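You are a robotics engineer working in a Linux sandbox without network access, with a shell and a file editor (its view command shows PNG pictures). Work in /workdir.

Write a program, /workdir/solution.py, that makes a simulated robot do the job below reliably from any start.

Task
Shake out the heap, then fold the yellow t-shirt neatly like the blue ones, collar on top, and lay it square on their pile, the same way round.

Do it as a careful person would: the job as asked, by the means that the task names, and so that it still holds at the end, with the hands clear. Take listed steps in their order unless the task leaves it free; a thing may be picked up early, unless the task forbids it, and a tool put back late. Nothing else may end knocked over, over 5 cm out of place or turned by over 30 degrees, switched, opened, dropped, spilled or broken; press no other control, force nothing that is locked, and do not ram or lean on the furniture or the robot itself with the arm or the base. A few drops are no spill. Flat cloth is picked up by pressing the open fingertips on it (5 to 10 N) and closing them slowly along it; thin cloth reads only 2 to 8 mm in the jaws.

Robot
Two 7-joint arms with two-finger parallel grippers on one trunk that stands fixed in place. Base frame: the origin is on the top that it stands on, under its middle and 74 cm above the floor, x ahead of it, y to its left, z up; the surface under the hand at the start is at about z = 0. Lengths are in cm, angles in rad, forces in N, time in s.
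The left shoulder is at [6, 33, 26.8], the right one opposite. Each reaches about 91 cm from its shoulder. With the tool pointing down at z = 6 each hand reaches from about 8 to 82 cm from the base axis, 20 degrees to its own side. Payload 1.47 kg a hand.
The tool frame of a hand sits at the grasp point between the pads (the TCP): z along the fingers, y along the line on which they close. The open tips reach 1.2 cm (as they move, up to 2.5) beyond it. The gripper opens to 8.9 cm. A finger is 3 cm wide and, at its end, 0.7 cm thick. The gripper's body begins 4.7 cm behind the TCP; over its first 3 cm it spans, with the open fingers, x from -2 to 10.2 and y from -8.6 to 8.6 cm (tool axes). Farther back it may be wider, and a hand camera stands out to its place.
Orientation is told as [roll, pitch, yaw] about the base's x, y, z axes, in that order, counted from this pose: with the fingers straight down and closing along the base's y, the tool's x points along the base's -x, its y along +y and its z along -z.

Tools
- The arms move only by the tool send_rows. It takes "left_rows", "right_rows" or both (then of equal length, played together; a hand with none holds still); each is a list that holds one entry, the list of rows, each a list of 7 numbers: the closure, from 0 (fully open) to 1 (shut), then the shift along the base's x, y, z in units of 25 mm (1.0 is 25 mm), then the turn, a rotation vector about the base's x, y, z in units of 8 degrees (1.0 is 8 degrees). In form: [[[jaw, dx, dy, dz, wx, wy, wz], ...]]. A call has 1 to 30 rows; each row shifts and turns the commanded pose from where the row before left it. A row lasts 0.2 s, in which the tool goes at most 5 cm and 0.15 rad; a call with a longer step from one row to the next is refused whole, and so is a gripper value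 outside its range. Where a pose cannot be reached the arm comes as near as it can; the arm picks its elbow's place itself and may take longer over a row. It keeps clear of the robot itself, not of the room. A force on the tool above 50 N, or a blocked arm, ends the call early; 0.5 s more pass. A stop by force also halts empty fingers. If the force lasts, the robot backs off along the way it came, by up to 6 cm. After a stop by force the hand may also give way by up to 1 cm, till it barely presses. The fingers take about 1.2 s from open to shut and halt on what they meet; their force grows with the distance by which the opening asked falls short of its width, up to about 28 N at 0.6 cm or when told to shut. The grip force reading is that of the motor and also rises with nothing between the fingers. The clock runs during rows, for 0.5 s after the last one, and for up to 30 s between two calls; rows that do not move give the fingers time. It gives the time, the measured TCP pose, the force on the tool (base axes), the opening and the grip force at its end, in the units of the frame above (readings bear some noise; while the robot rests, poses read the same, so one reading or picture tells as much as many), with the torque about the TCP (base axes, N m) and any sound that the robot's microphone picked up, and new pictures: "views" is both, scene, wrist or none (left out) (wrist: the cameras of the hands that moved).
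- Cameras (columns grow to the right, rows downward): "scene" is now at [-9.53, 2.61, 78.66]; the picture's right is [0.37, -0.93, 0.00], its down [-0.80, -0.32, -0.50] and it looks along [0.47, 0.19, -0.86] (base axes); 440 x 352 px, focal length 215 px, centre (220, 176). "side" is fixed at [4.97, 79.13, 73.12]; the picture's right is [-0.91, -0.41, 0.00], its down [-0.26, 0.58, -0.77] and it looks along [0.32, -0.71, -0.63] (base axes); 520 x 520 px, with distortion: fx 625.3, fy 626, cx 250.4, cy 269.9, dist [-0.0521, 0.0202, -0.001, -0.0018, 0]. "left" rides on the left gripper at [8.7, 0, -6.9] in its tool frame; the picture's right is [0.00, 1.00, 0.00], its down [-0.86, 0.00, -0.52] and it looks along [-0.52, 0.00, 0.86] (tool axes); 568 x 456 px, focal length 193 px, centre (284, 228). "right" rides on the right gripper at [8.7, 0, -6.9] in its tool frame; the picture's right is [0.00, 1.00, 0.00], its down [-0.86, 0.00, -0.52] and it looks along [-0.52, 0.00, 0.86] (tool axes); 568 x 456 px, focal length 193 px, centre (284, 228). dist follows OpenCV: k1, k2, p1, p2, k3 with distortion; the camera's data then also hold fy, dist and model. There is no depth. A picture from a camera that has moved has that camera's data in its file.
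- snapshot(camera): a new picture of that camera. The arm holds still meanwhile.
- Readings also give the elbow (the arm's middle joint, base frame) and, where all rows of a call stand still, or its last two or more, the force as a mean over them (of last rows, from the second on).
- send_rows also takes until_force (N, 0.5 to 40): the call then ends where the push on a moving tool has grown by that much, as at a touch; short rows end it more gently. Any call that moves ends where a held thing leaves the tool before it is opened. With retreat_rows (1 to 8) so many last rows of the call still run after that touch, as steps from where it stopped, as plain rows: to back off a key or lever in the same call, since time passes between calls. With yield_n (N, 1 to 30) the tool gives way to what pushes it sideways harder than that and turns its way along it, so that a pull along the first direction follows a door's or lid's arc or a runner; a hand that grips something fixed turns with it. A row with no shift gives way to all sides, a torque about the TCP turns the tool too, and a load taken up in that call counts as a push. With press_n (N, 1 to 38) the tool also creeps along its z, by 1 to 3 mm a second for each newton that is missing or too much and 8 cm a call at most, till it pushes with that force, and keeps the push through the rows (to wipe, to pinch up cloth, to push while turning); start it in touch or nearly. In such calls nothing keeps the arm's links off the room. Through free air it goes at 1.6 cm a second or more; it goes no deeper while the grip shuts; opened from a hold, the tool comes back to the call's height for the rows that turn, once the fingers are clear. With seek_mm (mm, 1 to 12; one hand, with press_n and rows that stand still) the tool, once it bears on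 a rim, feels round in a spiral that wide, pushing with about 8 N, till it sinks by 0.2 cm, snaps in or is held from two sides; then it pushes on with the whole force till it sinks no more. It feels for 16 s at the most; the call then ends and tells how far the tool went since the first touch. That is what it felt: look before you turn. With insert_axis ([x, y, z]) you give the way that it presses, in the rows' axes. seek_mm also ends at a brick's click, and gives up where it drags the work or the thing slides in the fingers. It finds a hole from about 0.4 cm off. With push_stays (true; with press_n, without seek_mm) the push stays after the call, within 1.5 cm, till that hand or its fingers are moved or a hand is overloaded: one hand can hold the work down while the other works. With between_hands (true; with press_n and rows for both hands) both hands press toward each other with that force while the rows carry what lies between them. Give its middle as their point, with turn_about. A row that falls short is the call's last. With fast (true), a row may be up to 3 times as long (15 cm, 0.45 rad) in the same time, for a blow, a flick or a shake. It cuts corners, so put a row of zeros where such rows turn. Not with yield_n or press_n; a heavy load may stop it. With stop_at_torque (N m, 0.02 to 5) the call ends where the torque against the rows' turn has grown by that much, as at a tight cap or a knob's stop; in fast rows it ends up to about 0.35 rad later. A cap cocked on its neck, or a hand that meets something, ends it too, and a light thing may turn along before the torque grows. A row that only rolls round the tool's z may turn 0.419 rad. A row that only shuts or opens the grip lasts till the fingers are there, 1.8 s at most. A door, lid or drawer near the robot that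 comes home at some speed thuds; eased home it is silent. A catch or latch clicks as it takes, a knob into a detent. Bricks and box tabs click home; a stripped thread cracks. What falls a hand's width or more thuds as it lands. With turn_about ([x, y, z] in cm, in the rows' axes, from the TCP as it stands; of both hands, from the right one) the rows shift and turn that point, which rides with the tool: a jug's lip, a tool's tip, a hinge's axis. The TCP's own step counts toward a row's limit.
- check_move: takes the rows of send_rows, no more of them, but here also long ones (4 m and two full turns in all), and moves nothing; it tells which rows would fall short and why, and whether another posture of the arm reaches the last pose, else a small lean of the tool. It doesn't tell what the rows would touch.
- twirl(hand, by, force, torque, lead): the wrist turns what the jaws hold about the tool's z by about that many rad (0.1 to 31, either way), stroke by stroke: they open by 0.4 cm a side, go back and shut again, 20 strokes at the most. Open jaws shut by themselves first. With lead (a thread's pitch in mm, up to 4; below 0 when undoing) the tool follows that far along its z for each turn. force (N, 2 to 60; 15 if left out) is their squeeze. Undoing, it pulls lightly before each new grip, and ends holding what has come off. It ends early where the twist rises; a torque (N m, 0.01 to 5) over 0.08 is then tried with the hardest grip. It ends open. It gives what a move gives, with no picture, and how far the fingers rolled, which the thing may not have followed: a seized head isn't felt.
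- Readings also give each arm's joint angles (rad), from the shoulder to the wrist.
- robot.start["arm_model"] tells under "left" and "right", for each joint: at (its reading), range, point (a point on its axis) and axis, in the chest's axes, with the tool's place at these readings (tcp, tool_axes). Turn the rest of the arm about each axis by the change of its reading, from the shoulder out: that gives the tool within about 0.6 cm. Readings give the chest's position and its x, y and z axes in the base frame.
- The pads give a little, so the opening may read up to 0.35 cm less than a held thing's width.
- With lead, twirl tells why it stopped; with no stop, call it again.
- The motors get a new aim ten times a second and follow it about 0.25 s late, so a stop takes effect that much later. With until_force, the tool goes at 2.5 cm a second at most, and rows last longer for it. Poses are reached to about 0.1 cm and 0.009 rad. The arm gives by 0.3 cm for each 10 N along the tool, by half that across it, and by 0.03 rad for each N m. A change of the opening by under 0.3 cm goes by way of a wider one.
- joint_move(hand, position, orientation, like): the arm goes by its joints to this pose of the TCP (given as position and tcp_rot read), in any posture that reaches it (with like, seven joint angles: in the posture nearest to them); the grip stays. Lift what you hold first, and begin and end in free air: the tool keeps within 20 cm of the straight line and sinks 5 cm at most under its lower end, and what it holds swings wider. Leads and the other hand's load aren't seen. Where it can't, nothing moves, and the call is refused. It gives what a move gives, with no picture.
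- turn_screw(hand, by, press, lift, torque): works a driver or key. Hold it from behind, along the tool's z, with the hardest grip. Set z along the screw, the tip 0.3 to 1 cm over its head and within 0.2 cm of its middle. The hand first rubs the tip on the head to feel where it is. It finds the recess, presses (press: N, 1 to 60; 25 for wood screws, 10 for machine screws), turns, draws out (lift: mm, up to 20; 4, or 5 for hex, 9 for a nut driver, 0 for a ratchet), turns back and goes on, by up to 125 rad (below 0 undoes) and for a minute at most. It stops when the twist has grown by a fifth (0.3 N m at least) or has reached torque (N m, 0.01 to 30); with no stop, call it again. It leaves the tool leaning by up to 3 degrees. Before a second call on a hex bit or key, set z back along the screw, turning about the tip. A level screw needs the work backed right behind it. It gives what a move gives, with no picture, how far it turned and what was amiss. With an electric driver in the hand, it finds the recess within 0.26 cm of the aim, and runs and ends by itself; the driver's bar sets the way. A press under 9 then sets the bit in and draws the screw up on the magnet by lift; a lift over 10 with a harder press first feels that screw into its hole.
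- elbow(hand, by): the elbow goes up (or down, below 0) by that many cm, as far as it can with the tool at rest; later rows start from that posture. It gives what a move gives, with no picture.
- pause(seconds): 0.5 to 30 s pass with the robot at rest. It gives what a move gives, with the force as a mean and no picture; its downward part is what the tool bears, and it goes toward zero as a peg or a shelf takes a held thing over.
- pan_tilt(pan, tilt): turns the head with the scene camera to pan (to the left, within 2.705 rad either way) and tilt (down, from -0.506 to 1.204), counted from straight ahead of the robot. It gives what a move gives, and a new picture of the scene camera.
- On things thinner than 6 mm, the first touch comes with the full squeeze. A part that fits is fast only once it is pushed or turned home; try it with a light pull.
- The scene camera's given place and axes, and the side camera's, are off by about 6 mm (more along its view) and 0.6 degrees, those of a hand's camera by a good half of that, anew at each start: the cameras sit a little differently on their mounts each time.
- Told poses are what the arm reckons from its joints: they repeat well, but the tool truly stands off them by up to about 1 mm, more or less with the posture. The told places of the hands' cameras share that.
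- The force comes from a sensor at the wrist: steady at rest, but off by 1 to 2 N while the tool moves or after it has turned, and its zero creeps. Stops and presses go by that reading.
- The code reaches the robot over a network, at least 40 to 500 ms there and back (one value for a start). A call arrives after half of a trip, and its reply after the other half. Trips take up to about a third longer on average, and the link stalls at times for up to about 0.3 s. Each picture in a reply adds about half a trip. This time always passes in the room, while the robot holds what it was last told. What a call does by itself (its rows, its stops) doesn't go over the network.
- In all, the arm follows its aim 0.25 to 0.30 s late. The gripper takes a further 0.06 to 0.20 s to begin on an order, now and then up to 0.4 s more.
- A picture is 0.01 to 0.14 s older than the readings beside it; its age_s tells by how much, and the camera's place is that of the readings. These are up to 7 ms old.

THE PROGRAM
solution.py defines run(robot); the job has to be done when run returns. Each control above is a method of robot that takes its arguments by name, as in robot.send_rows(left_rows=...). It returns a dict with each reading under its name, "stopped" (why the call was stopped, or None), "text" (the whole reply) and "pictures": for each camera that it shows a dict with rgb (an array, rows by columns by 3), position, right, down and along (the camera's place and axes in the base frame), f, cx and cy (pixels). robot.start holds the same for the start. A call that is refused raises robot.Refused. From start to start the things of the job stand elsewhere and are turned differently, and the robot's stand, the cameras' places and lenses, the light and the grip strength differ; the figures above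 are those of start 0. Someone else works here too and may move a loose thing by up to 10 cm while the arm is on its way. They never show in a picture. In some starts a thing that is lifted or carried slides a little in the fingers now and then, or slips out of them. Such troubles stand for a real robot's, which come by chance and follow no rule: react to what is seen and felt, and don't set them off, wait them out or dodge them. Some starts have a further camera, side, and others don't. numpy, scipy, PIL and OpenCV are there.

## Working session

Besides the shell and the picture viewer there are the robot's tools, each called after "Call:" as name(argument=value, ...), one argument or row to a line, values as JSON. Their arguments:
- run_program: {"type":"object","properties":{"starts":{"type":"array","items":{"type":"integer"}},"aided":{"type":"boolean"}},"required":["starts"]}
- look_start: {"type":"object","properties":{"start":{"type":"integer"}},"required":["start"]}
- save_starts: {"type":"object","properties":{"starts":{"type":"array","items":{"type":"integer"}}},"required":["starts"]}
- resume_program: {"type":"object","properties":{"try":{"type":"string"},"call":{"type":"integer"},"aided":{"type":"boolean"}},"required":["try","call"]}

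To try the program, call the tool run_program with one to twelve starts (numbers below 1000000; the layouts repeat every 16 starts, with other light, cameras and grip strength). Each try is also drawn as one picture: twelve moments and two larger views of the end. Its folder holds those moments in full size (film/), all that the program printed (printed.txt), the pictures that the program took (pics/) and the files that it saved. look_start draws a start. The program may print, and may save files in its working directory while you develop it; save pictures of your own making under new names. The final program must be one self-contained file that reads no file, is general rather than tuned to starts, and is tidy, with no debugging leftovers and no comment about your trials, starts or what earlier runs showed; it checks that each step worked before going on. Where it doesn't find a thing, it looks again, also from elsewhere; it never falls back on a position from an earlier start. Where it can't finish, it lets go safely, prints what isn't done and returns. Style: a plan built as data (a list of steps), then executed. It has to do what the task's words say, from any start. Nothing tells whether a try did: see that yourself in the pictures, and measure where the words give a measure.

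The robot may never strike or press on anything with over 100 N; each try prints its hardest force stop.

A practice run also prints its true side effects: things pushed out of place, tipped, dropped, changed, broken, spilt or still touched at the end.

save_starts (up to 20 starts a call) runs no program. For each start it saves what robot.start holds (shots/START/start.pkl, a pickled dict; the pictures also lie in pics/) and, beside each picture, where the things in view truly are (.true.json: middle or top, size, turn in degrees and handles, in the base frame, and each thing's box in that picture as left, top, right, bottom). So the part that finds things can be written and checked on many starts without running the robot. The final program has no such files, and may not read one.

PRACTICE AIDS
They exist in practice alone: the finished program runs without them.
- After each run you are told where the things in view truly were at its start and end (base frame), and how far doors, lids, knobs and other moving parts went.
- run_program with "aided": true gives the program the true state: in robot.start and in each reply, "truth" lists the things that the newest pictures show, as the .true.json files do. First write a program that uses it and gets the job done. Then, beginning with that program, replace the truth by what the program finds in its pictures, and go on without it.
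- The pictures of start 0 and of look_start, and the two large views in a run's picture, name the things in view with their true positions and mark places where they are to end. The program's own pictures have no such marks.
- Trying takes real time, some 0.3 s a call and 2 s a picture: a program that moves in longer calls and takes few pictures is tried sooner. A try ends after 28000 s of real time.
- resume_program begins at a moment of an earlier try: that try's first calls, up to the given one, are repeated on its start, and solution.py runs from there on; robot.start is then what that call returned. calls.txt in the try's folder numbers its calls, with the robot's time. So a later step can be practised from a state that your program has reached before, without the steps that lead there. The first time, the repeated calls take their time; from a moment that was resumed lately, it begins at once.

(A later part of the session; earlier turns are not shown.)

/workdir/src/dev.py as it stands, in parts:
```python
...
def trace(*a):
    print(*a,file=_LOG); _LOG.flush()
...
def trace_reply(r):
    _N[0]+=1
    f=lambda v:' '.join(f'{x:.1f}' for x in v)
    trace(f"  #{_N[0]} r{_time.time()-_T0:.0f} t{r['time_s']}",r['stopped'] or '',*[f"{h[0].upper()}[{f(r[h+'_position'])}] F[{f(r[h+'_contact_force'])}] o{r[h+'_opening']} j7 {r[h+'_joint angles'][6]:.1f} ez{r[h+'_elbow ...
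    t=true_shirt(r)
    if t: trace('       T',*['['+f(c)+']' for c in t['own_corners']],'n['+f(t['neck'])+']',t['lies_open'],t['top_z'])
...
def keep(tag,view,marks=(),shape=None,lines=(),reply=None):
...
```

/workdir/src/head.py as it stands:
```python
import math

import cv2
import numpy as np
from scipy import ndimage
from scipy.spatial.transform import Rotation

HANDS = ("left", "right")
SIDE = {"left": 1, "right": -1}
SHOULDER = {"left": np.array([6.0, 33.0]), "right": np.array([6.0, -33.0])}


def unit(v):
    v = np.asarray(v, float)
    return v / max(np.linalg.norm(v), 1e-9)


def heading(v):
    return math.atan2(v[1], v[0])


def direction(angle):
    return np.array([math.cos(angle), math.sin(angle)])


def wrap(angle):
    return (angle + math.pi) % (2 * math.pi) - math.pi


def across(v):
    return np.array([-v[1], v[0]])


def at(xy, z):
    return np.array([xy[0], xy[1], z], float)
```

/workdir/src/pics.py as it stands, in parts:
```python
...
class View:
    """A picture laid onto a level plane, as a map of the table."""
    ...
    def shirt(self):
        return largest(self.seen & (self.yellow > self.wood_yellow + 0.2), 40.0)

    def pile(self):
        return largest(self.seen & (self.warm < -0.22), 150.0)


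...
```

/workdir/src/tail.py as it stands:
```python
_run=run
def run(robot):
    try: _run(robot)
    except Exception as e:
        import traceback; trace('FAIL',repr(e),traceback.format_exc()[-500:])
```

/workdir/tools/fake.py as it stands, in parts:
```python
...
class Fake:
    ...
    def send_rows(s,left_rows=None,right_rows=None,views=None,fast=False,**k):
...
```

View /workdir/view/a.png

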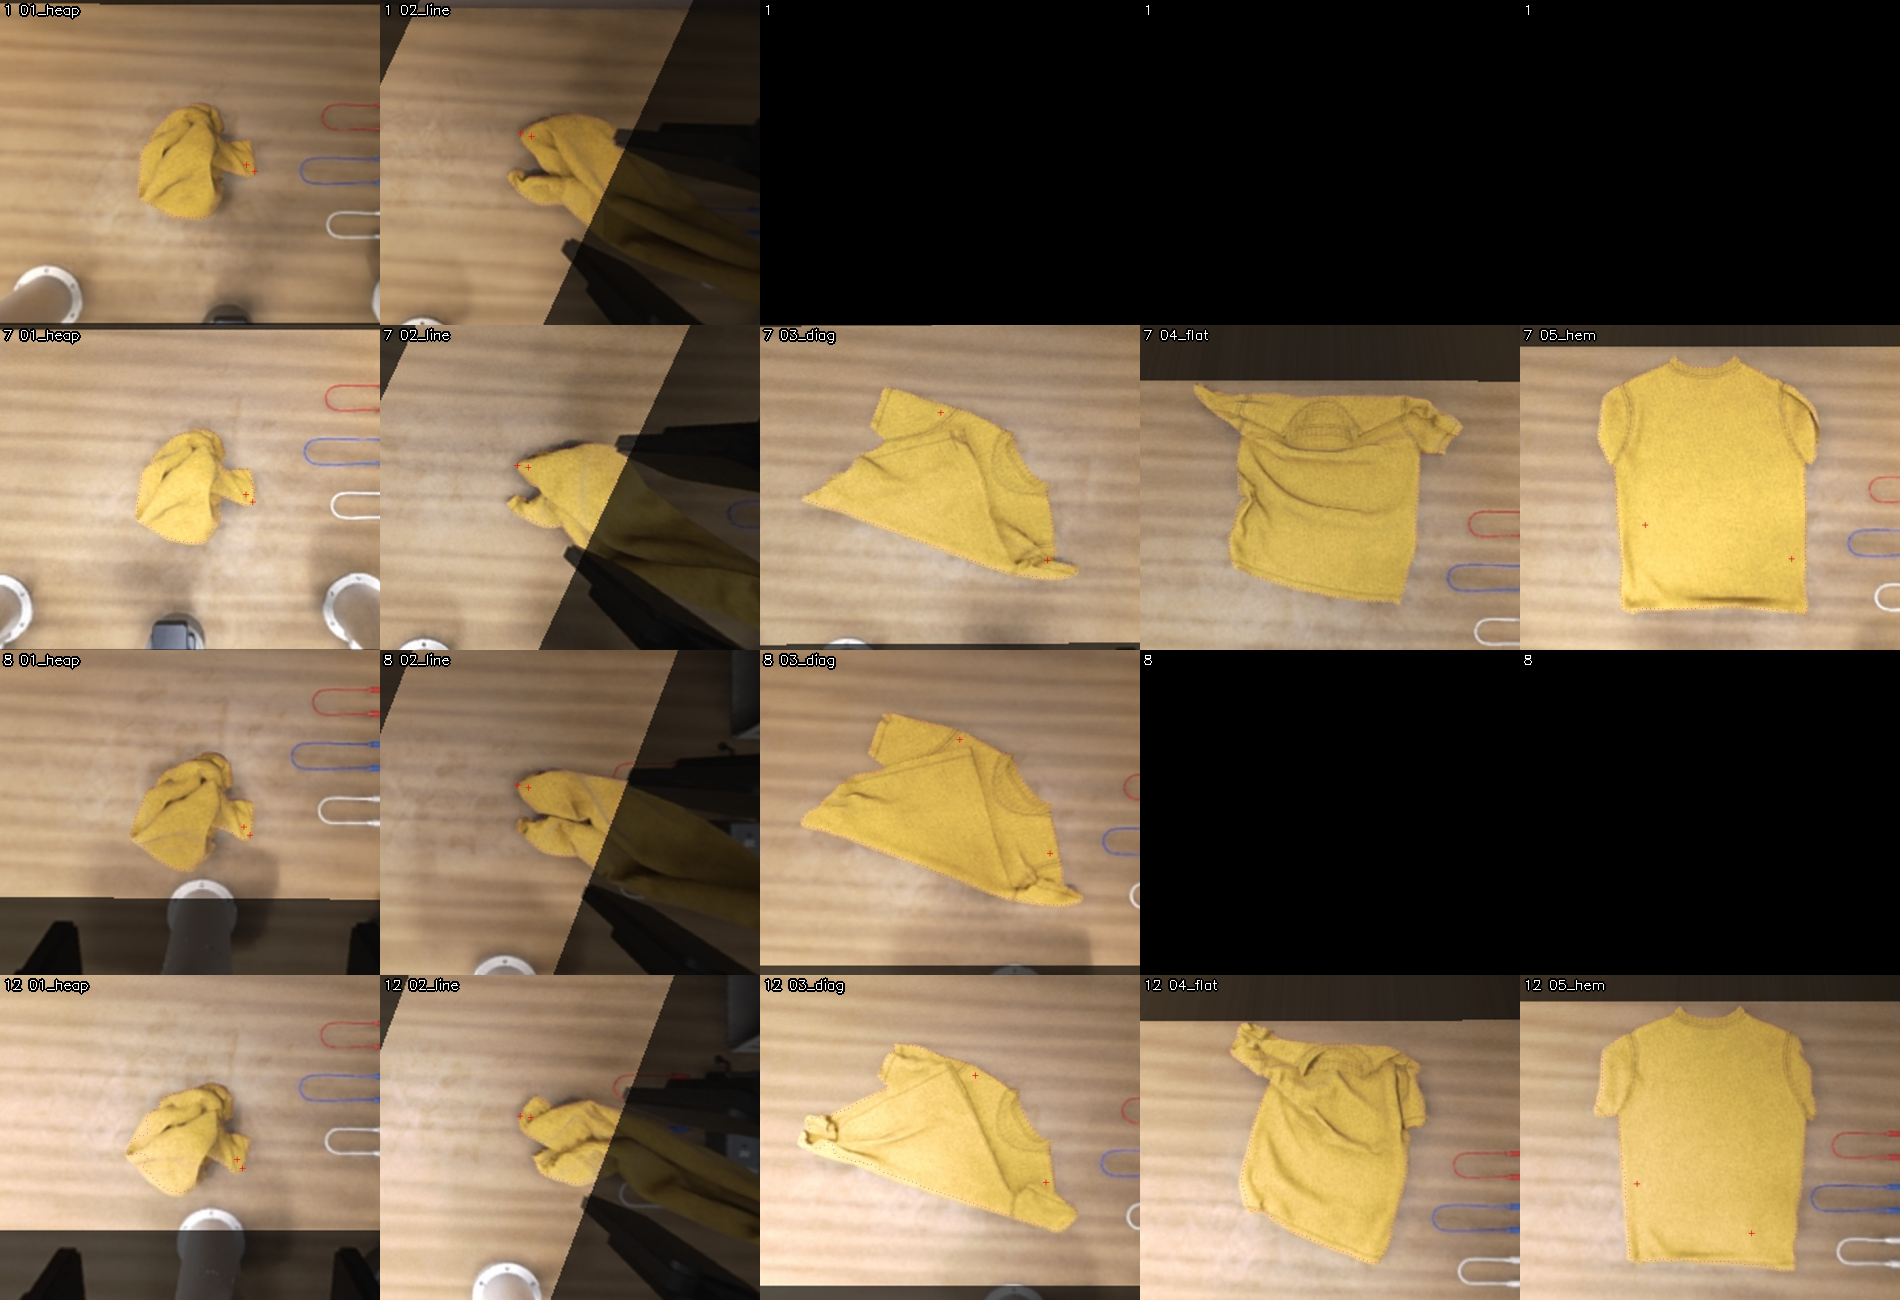

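View /workdir/view/b.png

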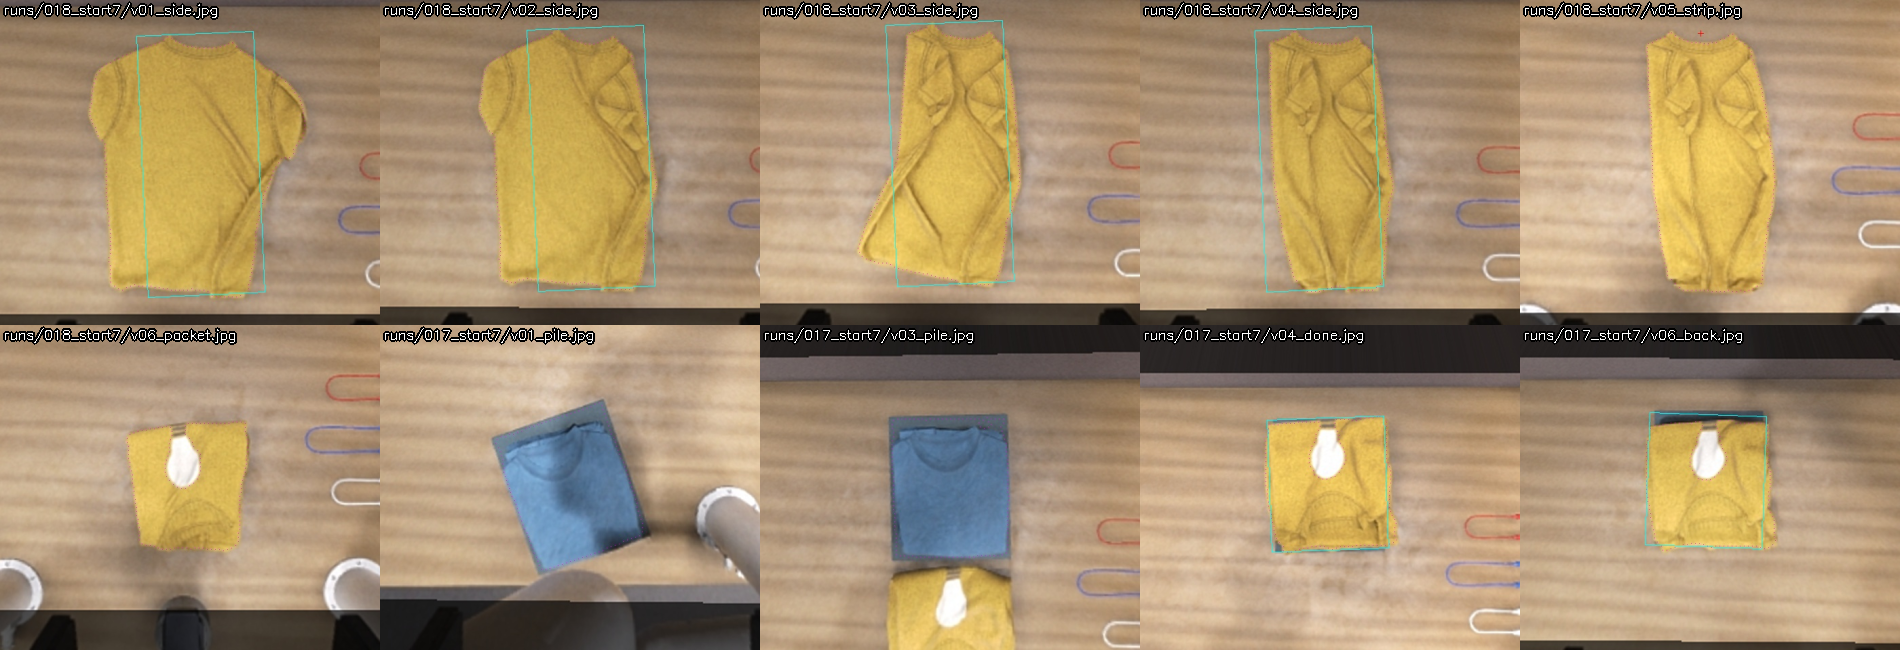

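```bash
cd /workdir && mkdir -p old && cp -r src old/src_exp && rm src/exp*.py src/base.py src/core.py && cat > src/arms.py <<'EOF'
# ---------------------------------------------------------------- arms

SHOULDER_Z, TIP, TIP_TO_WRIST, WRIST_OFFSET = 26.8, 2.5, 27.2, 7.6
WRIST_RANGE, ROLL_RANGE = (15.0, 62.0), 2.85
COLUMN_RADIUS, KNUCKLE_HEIGHT = 7.5, 7.5
LEANS = np.array(sorted(np.arange(-0.6, 1.3, 0.01), key=abs))


class Setback(Exception):
    """A step did not work; the job is taken up again from a fresh look."""


def bearing(hand, xy):
    return heading(np.asarray(xy[:2]) - SHOULDER[hand])


def reach_lean(hand, p):
    """The least lean of the fingers, away from the shoulder, with which their tips reach p; None if none does."""
    out = np.linalg.norm(p[:2] - SHOULDER[hand]) - TIP_TO_WRIST * np.sin(LEANS) - WRIST_OFFSET * np.cos(LEANS)
    up = p[2] - SHOULDER_Z + TIP_TO_WRIST * np.cos(LEANS) - WRIST_OFFSET * np.sin(LEANS)
    span = np.hypot(out, up)
    fits = (span < WRIST_RANGE[1]) & (span > WRIST_RANGE[0]) & (out > 11.0)
    return float(LEANS[np.argmax(fits)]) if fits.any() else None


def wound(hand, xy, yaw):
    """The same heading, counted so that the wrist is within its range there."""
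    return bearing(hand, xy) + wrap(yaw - bearing(hand, xy))


class Pose:
    """Where the shut fingertips are, the heading of the hand's camera side, the closure, and a nod toward that side."""

    def __init__(self, p, yaw, jaw, nod=0.0):
        self.p, self.yaw, self.jaw, self.nod = np.array(p, float), yaw, jaw, nod

    def but(self, **changes):
        return Pose(**{**vars(self), **changes})

    def toward(self, other, share):
        return Pose(*(a + share * (b - a) for a, b in zip(vars(self).values(), vars(other).values())))

    def girth(self, way):
        """How far the hand stands out from its fingertips in a level direction."""
        front, side = direction(self.yaw) @ way, abs(across(direction(self.yaw)) @ way)
        return max(5.7, 10.8 * front + 2.5 * side, (8.7 - 3.2 * self.jaw) * side + 2.0 * abs(front))


class Arms:
    """Keeps the commanded poses and turns waypoints into rows."""

    def __init__(self, robot):
        self.robot, self.reply = robot, robot.start
        self.wall = math.inf
        self.pose, self.aim = {}, {}
        for hand in HANDS:
            self.adopt(hand, 1.0 if self.opening(hand) < 1.5 else max(1 - self.opening(hand) / JAW_SPAN, 0.0))

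    def opening(self, hand):
        return self.reply[hand + "_opening"]

    def holds(self, hand):
        return self.pose[hand].jaw > 0.99 and self.opening(hand) > 0.1

    def push_back(self, hand):
        return self.reply[hand + "_contact_force"][2]

    def measured(self, hand):
        return np.array(self.reply[hand + "_position"], float), Rotation.from_euler("xyz", self.reply[hand + "_tcp_rot"])

    def adopt(self, hand, jaw):
        """Takes the measured pose as the commanded one."""
        place, turn = self.aim[hand] = self.measured(hand)
        fingers = turn.apply([0.0, 0.0, -1.0])
        tilt = unit(fingers[:2]) * math.atan2(np.linalg.norm(fingers[:2]), -fingers[2])
        yaw = (Rotation.from_rotvec([-tilt[1], tilt[0], 0.0]) * turn).as_rotvec()[2] + math.pi
        near = bearing(hand, place) + SIDE[hand] * self.reply[hand + "_joint angles"][6]
        self.pose[hand] = Pose(place + TIP * fingers, near + wrap(yaw - near), jaw)

    def tilt(self, hand, pose):
        """Which way and how far the fingers lean, to reach and to keep the hand off the wall and the other arm's column."""
        lean = reach_lean(hand, pose.p)
        if lean is None:
            raise Setback(f"the {hand} hand cannot reach {pose.p.round()}")
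        tilt = lean * direction(bearing(hand, pose.p)) + pose.nod * direction(pose.yaw)
        column = SHOULDER[OTHER[hand]] - pose.p[:2]
        for way, room in ((AHEAD, self.wall - pose.p[0]), (unit(column), np.linalg.norm(column) - COLUMN_RADIUS)):
            lack = (pose.girth(way) + 1.0 - room) / KNUCKLE_HEIGHT
            tilt = tilt + way * float(np.clip(min(lack, 0.8) - tilt @ way, 0.0, None))
        return tilt

    def tool(self, hand, pose):
        """The TCP's place and turn for a pose."""
        tilt = self.tilt(hand, pose)
        turn = Rotation.from_rotvec([tilt[1], -tilt[0], 0.0]) * Rotation.from_rotvec([0.0, 0.0, pose.yaw - math.pi])
        return pose.p + turn.apply([0.0, 0.0, TIP]), turn

    def best_yaw(self, hand, spot, closing, later=(), camera=None, strictness=1.0):
        """The yaw for a pinch at a spot: closing about along a heading, with both fingertips level, and such that
        the wrist can go on to the later (place, turn) pairs; the camera side is kept toward a heading if one is given."""
        def cost(yaw):
            total = strictness * (wrap(2 * (yaw + math.pi / 2 - closing)) / 0.9) ** 2
            total += (self.tilt(hand, Pose(at(spot, 0.0), yaw, PINCH_JAW)) @ across(direction(yaw)) / 0.14) ** 2
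            for place, turn in [(at(spot, 0.0), 0.0), *later]:
                total += 100.0 * max(abs(yaw + turn - bearing(hand, place)) - ROLL_RANGE, 0.0)
                total += 4.0 * np.sum(self.tilt(hand, Pose(place, yaw + turn, PINCH_JAW)) ** 2)
            if camera is not None:
                total += 30.0 * (abs(wrap(yaw - camera)) > 1.2)
            return total + 0.05 * abs(yaw - bearing(hand, spot))
        return min(bearing(hand, spot) + np.linspace(-ROLL_RANGE, ROLL_RANGE, 77), key=cost)

    def rows(self, path, hands, step, turn_step):
        """Cuts a path into rows: a list of {hand: (row, pose, aim)}."""
        poses, aims, rows = dict(self.pose), dict(self.aim), []
        for point in path:
            goal = {h: point.get(h, poses[h]) for h in hands}
            count = point.get("rows", 1)
            while True:
                part, last, excess = [], aims, 0.0
                for i in range(1, count + 1):
                    now = {h: poses[h].toward(goal[h], i / count) for h in hands}
                    tools = {h: self.blend(h, poses[h], aims[h], now[h], 1 - i / count) for h in hands}
                    entry = {}
                    for h in hands:
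                        shift, turn = tools[h][0] - last[h][0], (tools[h][1] * last[h][1].inv()).as_rotvec()
                        excess = max(excess, np.linalg.norm(shift) / point.get("step", step),
                                     np.linalg.norm(turn) / turn_step)
                        row = [float(x) for x in (now[h].jaw, *(shift / 2.5), *(turn / math.radians(8)))]
                        entry[h] = (row, now[h], tools[h])
                    part.append(entry)
                    last = tools
                if excess <= 1.0:
                    break
                if count > 400:
                    raise Setback("there is no smooth way for the arms")
                count = max(count + 1, int(count * min(excess, 8.0) * 0.9))
            rows += part
            poses, aims = {**poses, **goal}, {**aims, **last}
        return rows

    def blend(self, hand, start, aim, pose, share):
        """The tool for a pose, plus a share of the difference between the start's aim and the start, which so fades."""
        place, turn = self.tool(hand, start)
        tool = self.tool(hand, pose)
        rest = (aim[1] * turn.inv()).as_rotvec()
        return tool[0] + share * (aim[0] - place), Rotation.from_rotvec(share * rest) * tool[1]

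    def follow(self, path, step=4.8, touching=False, views=None, **options):
        """Goes through waypoints, each {hand: Pose} with an optional "rows" or "step". False if until_force ended it."""
        hands = [h for h in HANDS if any(h in point for point in path)]
        rows = self.rows(path, hands, step, 0.44 if options.get("fast") else 0.147)
        for first in range(0, len(rows), 30):
            part = rows[first:first + 30]
            shown = {"views": views} if views and first + 30 >= len(rows) else {}
            self.reply = self.robot.send_rows(**{h + "_rows": [[entry[h][0] for entry in part]] for h in hands},
                                              **options, **shown)
            trace_reply(self.reply)
            short = []
            for h in hands:
                _, self.pose[h], self.aim[h] = part[-1][h]
                place, turn = self.measured(h)
                miss = np.linalg.norm(place - self.aim[h][0]), (turn * self.aim[h][1].inv()).magnitude()
                if self.reply["stopped"] or miss[0] > (1.8 if touching else 0.7) or miss[1] > 0.08:
                    trace("off", h, np.round(miss, 2), self.pose[h].p.round(1), remarks(self.reply))
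                    self.adopt(h, self.pose[h].jaw)
                    short += [h] if miss[0] > 2.5 or miss[1] > 0.25 else []
            if self.reply["stopped"] and "until_force" in options:
                return False
            if self.reply["stopped"] or short:
                raise Setback(self.reply["stopped"] or f"the {short[0]} arm fell short")
        return True

    def shifted(self, hands, by=(0, 0, 0), **changes):
        return {h: self.pose[h].but(p=self.pose[h].p + by, **changes) for h in hands}

    def travel(self, goals, height=14.0, then=(), **options):
        """Takes empty hands to their goals, no lower than a height on the way and round their own columns."""
        path = [{}, {}, {}, dict(goals)]
        for hand, goal in goals.items():
            start = self.pose[hand]
            rise = path[0][hand] = start.but(p=at(start.p, max(start.p[2], height)))
            above = path[2][hand] = goal.but(p=at(goal.p, max(goal.p[2], height)))
            middle = rise.toward(above, 0.5)
            path[1][hand] = middle.but(p=at(outside(hand, middle.p[:2], 26.0), middle.p[2]))
        moves = [point for before, point in zip([self.pose] + path, path)
                 if any(np.abs(point[h].p - before[h].p).max() > 0.01 for h in goals)]
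        self.follow((moves or [goals]) + list(then), **options)


def outside(hand, xy, radius):
    """The nearest place to xy that is at least a radius from the arm's own column."""
    away = np.asarray(xy) - SHOULDER[hand]
    return SHOULDER[hand] + unit(away) * max(np.linalg.norm(away), radius)


EOF
python3 - <<'EOF'
s=open('/workdir/src/head.py').read()
s=s.replace('''SIDE = {"left": 1, "right": -1}
''','''SIDE = {"left": 1, "right": -1}
OTHER = {"left": "right", "right": "left"}
''').replace('''-33.0])}
''','''-33.0])}
AHEAD, LEFT = np.array([1.0, 0.0]), np.array([0.0, 1.0])
JAW_SPAN, PINCH_JAW = 8.9, 0.52
''')
open('/workdir/src/head.py','w').write(s)
EOF
cat >> src/dev.py <<'EOF'
def remarks(r): return ' | '.join(l for l in r['text'].split('\n') if ': [' not in l and not l.startswith(('left_','right_','time','chest')))[:260]
EOF
cat > src/s1.py <<'EOF'
def run(robot):
    a=Arms(robot)
    views=[View(p,3.0,k!='scene') for k,p in robot.start['pictures'].items() if k!='side']
    heap=max((s for s in (v.shirt() for v in views) if s),key=lambda s:s.area)
    def look(c,z=44,right=None):
        p=at(outside('left',c,24),z); g={'left':Pose(p,wound('left',p,0.0),0.0,0.2)}
        if right is not None: g['right']=right
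        a.travel(g,views='wrist'); return View(a.reply['pictures']['left'])
    y=heap.centre[1]
    v=look(np.array([36,y-4]),right=Pose([30,min(y-44,-15),40],-0.6,0.0)); keep('heap',v,[],v.shirt(),reply=a.reply)
    v=look(np.array([24,y+50])); s=View(v.picture,4).pile(); keep('seek',v,[],s,reply=a.reply)
    v=look(s.centre+[2,0],40); s=View(v.picture,4).pile(); keep('pile',v,[],s,reply=a.reply)
    v=look(s.centre+[2,0],24); keep('near',v,[],s,reply=a.reply)
EOF
tools/build.sh src/head.py src/arms.py src/pics.py src/dev.py src/s1.py src/tail.py; timeout 60 python3 tools/fake.py 7 runs/017_start7/v01_pile.pkl
```

```text
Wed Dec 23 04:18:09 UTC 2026
  #4 r0 t12.4  L[15.1 62.9 26.5] F[0.0 0
```

Call:
run_program(
  starts=[0,1,2,3,4,5,6,7],
  aided=true,
)

```text
start 0: the program ran to its end; ended at 13 s after 4 calls; force stops 0; side effects: none; picture: runs/021_start0/film.png
truly, at the start (base frame, cm): yellow t-shirt middle [29.7, 24.7, 3.5], its own corners (two of the hem, then the upper outer ends) [[28.8, 29.5, 0.1], [30.7, 24.5, 0.1], [22.9, 15.1, 0.1], [25.2, 23.3, 0.1]], the middle of its top edge [26.5, 22.5, 5.8], 16% lying open; blue link lead middle [34.8, 0.0, 0.2]; red link lead middle [44.8, -2.0, 0.3]; blue barrel plug middle [37.0, -9.3, 0.6], turned 180.0 degrees; red barrel plug middle [42.6, -9.3, 0.6], turned -3.0 degrees; blue barrel plug middle [32.6, -9.3, 0.6], turned 0.0 degrees; red barrel plug middle [47.0, -9.3, 0.6], turned -176.0 degrees; white link lead middle [24.8, -2.5, 0.3]; white barrel plug middle [27.0, -9.3, 0.6], turned -175.0 degrees; white barrel plug middle [22.6, -9.3, 0.6], turned -4.0 degrees
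truly, at the end (base frame, cm): yellow t-shirt middle [29.7, 24.7, 3.5], its own corners (two of the hem, then the upper outer ends) [[28.8, 29.5, 0.1], [30.7, 24.5, 0.1], [22.9, 15.1, 0.1], [25.2, 23.3, 0.1]], the middle of its top edge [26.5, 22.5, 5.8], 16% lying open; folded blue t-shirt middle [13.9, 94.1, 4.0], turned -76.0 degrees; folded blue t-shirt middle [14.9, 95.4, 1.9], turned -79.0 degrees; pile board middle [14.3, 94.5, 0.5], turned -78.0 degrees; blue barrel plug middle [32.6, -9.3, 0.6], turned 0.0 degrees; white barrel plug middle [27.0, -9.3, 0.6], turned -175.0 degrees; blue barrel plug middle [37.0, -9.3, 0.6], turned 180.0 degrees; white barrel plug middle [22.6, -9.3, 0.6], turned -4.0 degrees; red barrel plug middle [42.6, -9.3, 0.6], turned -3.0 degrees

start 1: the program ran to its end; ended at 14 s after 4 calls; force stops 0; side effects: none; picture: runs/021_start1/film.png
truly, at the start (base frame, cm): yellow t-shirt middle [31.2, 6.6, 3.5], its own corners (two of the hem, then the upper outer ends) [[28.0, 10.3, 0.1], [32.1, 6.9, 0.1], [29.9, -5.0, 0.1], [27.9, 3.2, 0.1]], the middle of its top edge [29.5, 3.2, 5.8], 16% lying open; red link lead middle [39.8, -22.0, 0.3]; red barrel plug middle [42.0, -29.3, 0.6], turned -176.0 degrees; blue link lead middle [29.8, -20.0, 0.2]; red barrel plug middle [37.6, -29.3, 0.6], turned -3.0 degrees; blue barrel plug middle [32.0, -29.3, 0.6], turned 180.0 degrees; blue barrel plug middle [27.6, -29.3, 0.6], turned 0.0 degrees; white link lead middle [19.8, -22.5, 0.3]; white barrel plug middle [22.0, -29.3, 0.6], turned -175.0 degrees; white barrel plug middle [17.6, -29.3, 0.6], turned -4.0 degrees
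truly, at the end (base frame, cm): yellow t-shirt middle [31.2, 6.6, 3.5], its own corners (two of the hem, then the upper outer ends) [[28.0, 10.3, 0.1], [32.1, 6.9, 0.1], [29.9, -5.0, 0.1], [27.9, 3.2, 0.1]], the middle of its top edge [29.5, 3.2, 5.8], 16% lying open; folded blue t-shirt middle [12.1, 61.7, 4.0], turned -111.0 degrees; folded blue t-shirt middle [13.1, 62.0, 1.9], turned -114.0 degrees; pile board middle [12.8, 61.8, 0.5], turned -112.0 degrees; blue barrel plug middle [32.0, -29.3, 0.6], turned 180.0 degrees; blue barrel plug middle [27.6, -29.3, 0.6], turned 0.0 degrees; red barrel plug middle [37.6, -29.3, 0.6], turned -3.0 degrees; white barrel plug middle [22.0, -29.3, 0.6], turned -175.0 degrees; red barrel plug middle [42.0, -29.3, 0.6], turned -176.0 degrees; white barrel plug middle [17.6, -29.3, 0.6], turned -4.0 degrees

start 2: the program ran to its end; ended at 13 s after 4 calls; force stops 0; side effects: none; picture: runs/021_start2/film.png
truly, at the start (base frame, cm): yellow t-shirt middle [29.2, -0.6, 3.5], its own corners (two of the hem, then the upper outer ends) [[25.1, 2.1, 0.1], [30.0, 0.0, 0.1], [31.3, -12.1, 0.1], [27.1, -4.8, 0.1]], the middle of its top edge [28.5, -4.4, 5.8], 16% lying open; red link lead middle [39.8, -27.0, 0.3]; blue link lead middle [29.8, -25.0, 0.2]; red barrel plug middle [42.0, -34.3, 0.6], turned -176.0 degrees; red barrel plug middle [37.6, -34.3, 0.6], turned -3.0 degrees; blue barrel plug middle [32.0, -34.3, 0.6], turned 180.0 degrees; blue barrel plug middle [27.6, -34.3, 0.6], turned 0.0 degrees; white link lead middle [19.8, -27.5, 0.3]; white barrel plug middle [22.0, -34.3, 0.6], turned -175.0 degrees; white barrel plug middle [17.6, -34.3, 0.6], turned -4.0 degrees
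truly, at the end (base frame, cm): yellow t-shirt middle [29.2, -0.6, 3.5], its own corners (two of the hem, then the upper outer ends) [[25.1, 2.1, 0.1], [30.0, 0.0, 0.1], [31.3, -12.1, 0.1], [27.1, -4.8, 0.1]], the middle of its top edge [28.5, -4.4, 5.8], 16% lying open; folded blue t-shirt middle [12.9, 57.1, 4.0], turned -107.0 degrees; folded blue t-shirt middle [13.9, 57.2, 1.9], turned -110.0 degrees; pile board middle [13.5, 57.2, 0.5], turned -109.0 degrees; blue barrel plug middle [32.0, -34.3, 0.6], turned 180.0 degrees; blue barrel plug middle [27.6, -34.3, 0.6], turned 0.0 degrees; red barrel plug middle [37.6, -34.3, 0.6], turned -3.0 degrees; white barrel plug middle [22.0, -34.3, 0.6], turned -175.0 degrees; red barrel plug middle [42.0, -34.3, 0.6], turned -176.0 degrees; white barrel plug middle [17.6, -34.3, 0.6], turned -4.0 degrees

start 3: the program ran to its end; ended at 15 s after 4 calls; force stops 0; side effects: none; picture: runs/021_start3/film.png
truly, at the start (base frame, cm): yellow t-shirt middle [33.4, 0.5, 3.5], its own corners (two of the hem, then the upper outer ends) [[30.0, 4.1, 0.1], [34.3, 0.9, 0.1], [32.9, -11.2, 0.1], [30.4, -3.1, 0.1]], the middle of its top edge [31.9, -3.0, 5.8], 16% lying open; red link lead middle [44.8, -27.0, 0.3]; blue link lead middle [34.8, -25.0, 0.2]; red barrel plug middle [42.6, -34.3, 0.6], turned -3.0 degrees; blue barrel plug middle [37.0, -34.3, 0.6], turned 180.0 degrees; red barrel plug middle [47.0, -34.3, 0.6], turned -176.0 degrees; blue barrel plug middle [32.6, -34.3, 0.6], turned 0.0 degrees; white link lead middle [24.8, -27.5, 0.3]; white barrel plug middle [27.0, -34.3, 0.6], turned -175.0 degrees; white barrel plug middle [22.6, -34.3, 0.6], turned -4.0 degrees
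truly, at the end (base frame, cm): yellow t-shirt middle [33.4, 0.5, 3.5], its own corners (two of the hem, then the upper outer ends) [[30.0, 4.1, 0.1], [34.3, 0.9, 0.1], [32.9, -11.2, 0.1], [30.4, -3.1, 0.1]], the middle of its top edge [31.9, -3.0, 5.8], 16% lying open; folded blue t-shirt middle [15.7, 66.3, 4.0], turned -116.0 degrees; folded blue t-shirt middle [16.7, 66.8, 1.9], turned -118.0 degrees; pile board middle [16.3, 66.3, 0.5], turned -117.0 degrees; blue barrel plug middle [32.6, -34.3, 0.6], turned 0.0 degrees; white barrel plug middle [27.0, -34.3, 0.6], turned -175.0 degrees; blue barrel plug middle [37.0, -34.3, 0.6], turned 180.0 degrees; white barrel plug middle [22.6, -34.3, 0.6], turned -4.0 degrees; red barrel plug middle [42.6, -34.3, 0.6], turned -3.0 degrees

start 4: the program ran to its end; ended at 14 s after 4 calls; force stops 0; side effects: none; picture: runs/021_start4/film.png
truly, at the start (base frame, cm): yellow t-shirt middle [29.8, 7.6, 3.5], its own corners (two of the hem, then the upper outer ends) [[27.0, 11.6, 0.1], [30.8, 7.8, 0.1], [27.4, -3.9, 0.1], [26.2, 4.4, 0.1]], the middle of its top edge [27.8, 4.3, 5.8], 16% lying open; red link lead middle [39.8, -22.0, 0.3]; red barrel plug middle [42.0, -29.3, 0.6], turned -176.0 degrees; blue link lead middle [29.8, -20.0, 0.2]; red barrel plug middle [37.6, -29.3, 0.6], turned -3.0 degrees; blue barrel plug middle [32.0, -29.3, 0.6], turned 180.0 degrees; blue barrel plug middle [27.6, -29.3, 0.6], turned 0.0 degrees; white link lead middle [19.8, -22.5, 0.3]; white barrel plug middle [22.0, -29.3, 0.6], turned -175.0 degrees; white barrel plug middle [17.6, -29.3, 0.6], turned -4.0 degrees
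truly, at the end (base frame, cm): yellow t-shirt middle [29.8, 7.6, 3.5], its own corners (two of the hem, then the upper outer ends) [[27.0, 11.6, 0.1], [30.8, 7.8, 0.1], [27.4, -3.9, 0.1], [26.2, 4.4, 0.1]], the middle of its top edge [27.8, 4.3, 5.8], 16% lying open; folded blue t-shirt middle [9.0, 73.8, 4.0], turned -88.0 degrees; folded blue t-shirt middle [9.9, 74.3, 1.9], turned -91.0 degrees; pile board middle [9.6, 74.1, 0.5], turned -90.0 degrees; blue barrel plug middle [32.0, -29.3, 0.6], turned 180.0 degrees; blue barrel plug middle [27.6, -29.3, 0.6], turned 0.0 degrees; red barrel plug middle [37.6, -29.3, 0.6], turned -3.0 degrees; white barrel plug middle [22.0, -29.3, 0.6], turned -175.0 degrees; red barrel plug middle [42.0, -29.3, 0.6], turned -176.0 degrees; white barrel plug middle [17.6, -29.3, 0.6], turned -4.0 degrees

start 5: the program ran to its end; ended at 15 s after 4 calls; force stops 0; side effects: none; picture: runs/021_start5/film.png
truly, at the start (base frame, cm): yellow t-shirt middle [30.1, 0.9, 3.5], its own corners (two of the hem, then the upper outer ends) [[27.7, 5.1, 0.1], [31.1, 1.0, 0.1], [26.6, -10.3, 0.1], [26.3, -1.9, 0.1]], the middle of its top edge [27.8, -2.2, 5.8], 16% lying open; red link lead middle [39.8, -27.0, 0.3]; blue link lead middle [29.8, -25.0, 0.2]; red barrel plug middle [42.0, -34.3, 0.6], turned -176.0 degrees; red barrel plug middle [37.6, -34.3, 0.6], turned -3.0 degrees; blue barrel plug middle [32.0, -34.3, 0.6], turned 180.0 degrees; blue barrel plug middle [27.6, -34.3, 0.6], turned 0.0 degrees; white link lead middle [19.8, -27.5, 0.3]; white barrel plug middle [22.0, -34.3, 0.6], turned -175.0 degrees
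truly, at the end (base frame, cm): yellow t-shirt middle [30.1, 0.9, 3.5], its own corners (two of the hem, then the upper outer ends) [[27.7, 5.1, 0.1], [31.1, 1.0, 0.1], [26.6, -10.3, 0.1], [26.3, -1.9, 0.1]], the middle of its top edge [27.8, -2.2, 5.8], 16% lying open; folded blue t-shirt middle [7.3, 66.1, 4.0], turned -93.0 degrees; folded blue t-shirt middle [8.2, 66.2, 1.9], turned -95.0 degrees; pile board middle [7.9, 66.4, 0.5], turned -94.0 degrees; blue barrel plug middle [32.0, -34.3, 0.6], turned 180.0 degrees; blue barrel plug middle [27.6, -34.3, 0.6], turned 0.0 degrees; red barrel plug middle [37.6, -34.3, 0.6], turned -3.0 degrees; white barrel plug middle [22.0, -34.3, 0.6], turned -175.0 degrees; red barrel plug middle [42.0, -34.3, 0.6], turned -176.0 degrees; white barrel plug middle [17.6, -34.3, 0.6], turned -4.0 degrees

start 6: the program ran to its end; ended at 13 s after 4 calls; force stops 0; side effects: none; picture: runs/021_start6/film.png
truly, at the start (base frame, cm): yellow t-shirt middle [30.6, 9.0, 3.5], its own corners (two of the hem, then the upper outer ends) [[27.8, 12.9, 0.1], [31.6, 9.2, 0.1], [28.4, -2.5, 0.1], [27.2, 5.8, 0.1]], the middle of its top edge [28.7, 5.7, 5.8], 16% lying open; red link lead middle [39.8, -17.0, 0.3]; red barrel plug middle [42.0, -24.3, 0.6], turned -176.0 degrees; red barrel plug middle [37.6, -24.3, 0.6], turned -3.0 degrees; blue link lead middle [29.8, -15.0, 0.2]; blue barrel plug middle [32.0, -24.3, 0.6], turned 180.0 degrees; blue barrel plug middle [27.6, -24.3, 0.6], turned 0.0 degrees; white link lead middle [19.8, -17.5, 0.3]; white barrel plug middle [22.0, -24.3, 0.6], turned -175.0 degrees
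truly, at the end (base frame, cm): yellow t-shirt middle [30.6, 9.0, 3.5], its own corners (two of the hem, then the upper outer ends) [[27.8, 12.9, 0.1], [31.6, 9.2, 0.1], [28.4, -2.5, 0.1], [27.2, 5.8, 0.1]], the middle of its top edge [28.7, 5.7, 5.8], 16% lying open; folded blue t-shirt middle [12.6, 75.9, 4.0], turned -67.0 degrees; folded blue t-shirt middle [13.4, 76.8, 1.9], turned -70.0 degrees; pile board middle [13.0, 76.3, 0.5], turned -68.0 degrees; blue barrel plug middle [32.0, -24.3, 0.6], turned 180.0 degrees; blue barrel plug middle [27.6, -24.3, 0.6], turned 0.0 degrees; red barrel plug middle [37.6, -24.3, 0.6], turned -3.0 degrees; white barrel plug middle [22.0, -24.3, 0.6], turned -175.0 degrees; red barrel plug middle [42.0, -24.3, 0.6], turned -176.0 degrees; white barrel plug middle [17.6, -24.3, 0.6], turned -4.0 degrees

start 7: the program ran to its end; ended at 14 s after 4 calls; force stops 0; side effects: none; picture: runs/021_start7/film.png
truly, at the start (base frame, cm): yellow t-shirt middle [28.0, -2.5, 3.5], its own corners (two of the hem, then the upper outer ends) [[25.2, 1.4, 0.1], [29.0, -2.3, 0.1], [25.9, -14.0, 0.1], [24.6, -5.7, 0.1]], the middle of its top edge [26.1, -5.8, 5.8], 16% lying open; blue link lead middle [34.8, -30.0, 0.2]; red link lead middle [44.8, -32.0, 0.3]; blue barrel plug middle [37.0, -39.3, 0.6], turned 180.0 degrees; red barrel plug middle [42.6, -39.3, 0.6], turned -3.0 degrees; blue barrel plug middle [32.6, -39.3, 0.6], turned 0.0 degrees; white link lead middle [24.8, -32.5, 0.3]; red barrel plug middle [47.0, -39.3, 0.6], turned -176.0 degrees; white barrel plug middle [27.0, -39.3, 0.6], turned -175.0 degrees; white barrel plug middle [22.6, -39.3, 0.6], turned -4.0 degrees
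truly, at the end (base frame, cm): yellow t-shirt middle [28.0, -2.5, 3.5], its own corners (two of the hem, then the upper outer ends) [[25.2, 1.4, 0.1], [29.0, -2.3, 0.1], [25.9, -14.0, 0.1], [24.6, -5.7, 0.1]], the middle of its top edge [26.1, -5.8, 5.8], 16% lying open; folded blue t-shirt middle [11.9, 62.9, 4.0], turned -70.0 degrees; folded blue t-shirt middle [12.8, 64.1, 1.9], turned -72.0 degrees; pile board middle [12.3, 63.3, 0.5], turned -71.0 degrees; blue barrel plug middle [32.6, -39.3, 0.6], turned 0.0 degrees; white barrel plug middle [27.0, -39.3, 0.6], turned -175.0 degrees; blue barrel plug middle [37.0, -39.3, 0.6], turned 180.0 degrees; white barrel plug middle [22.6, -39.3, 0.6], turned -4.0 degrees; red barrel plug middle [42.6, -39.3, 0.6], turned -3.0 degrees
```

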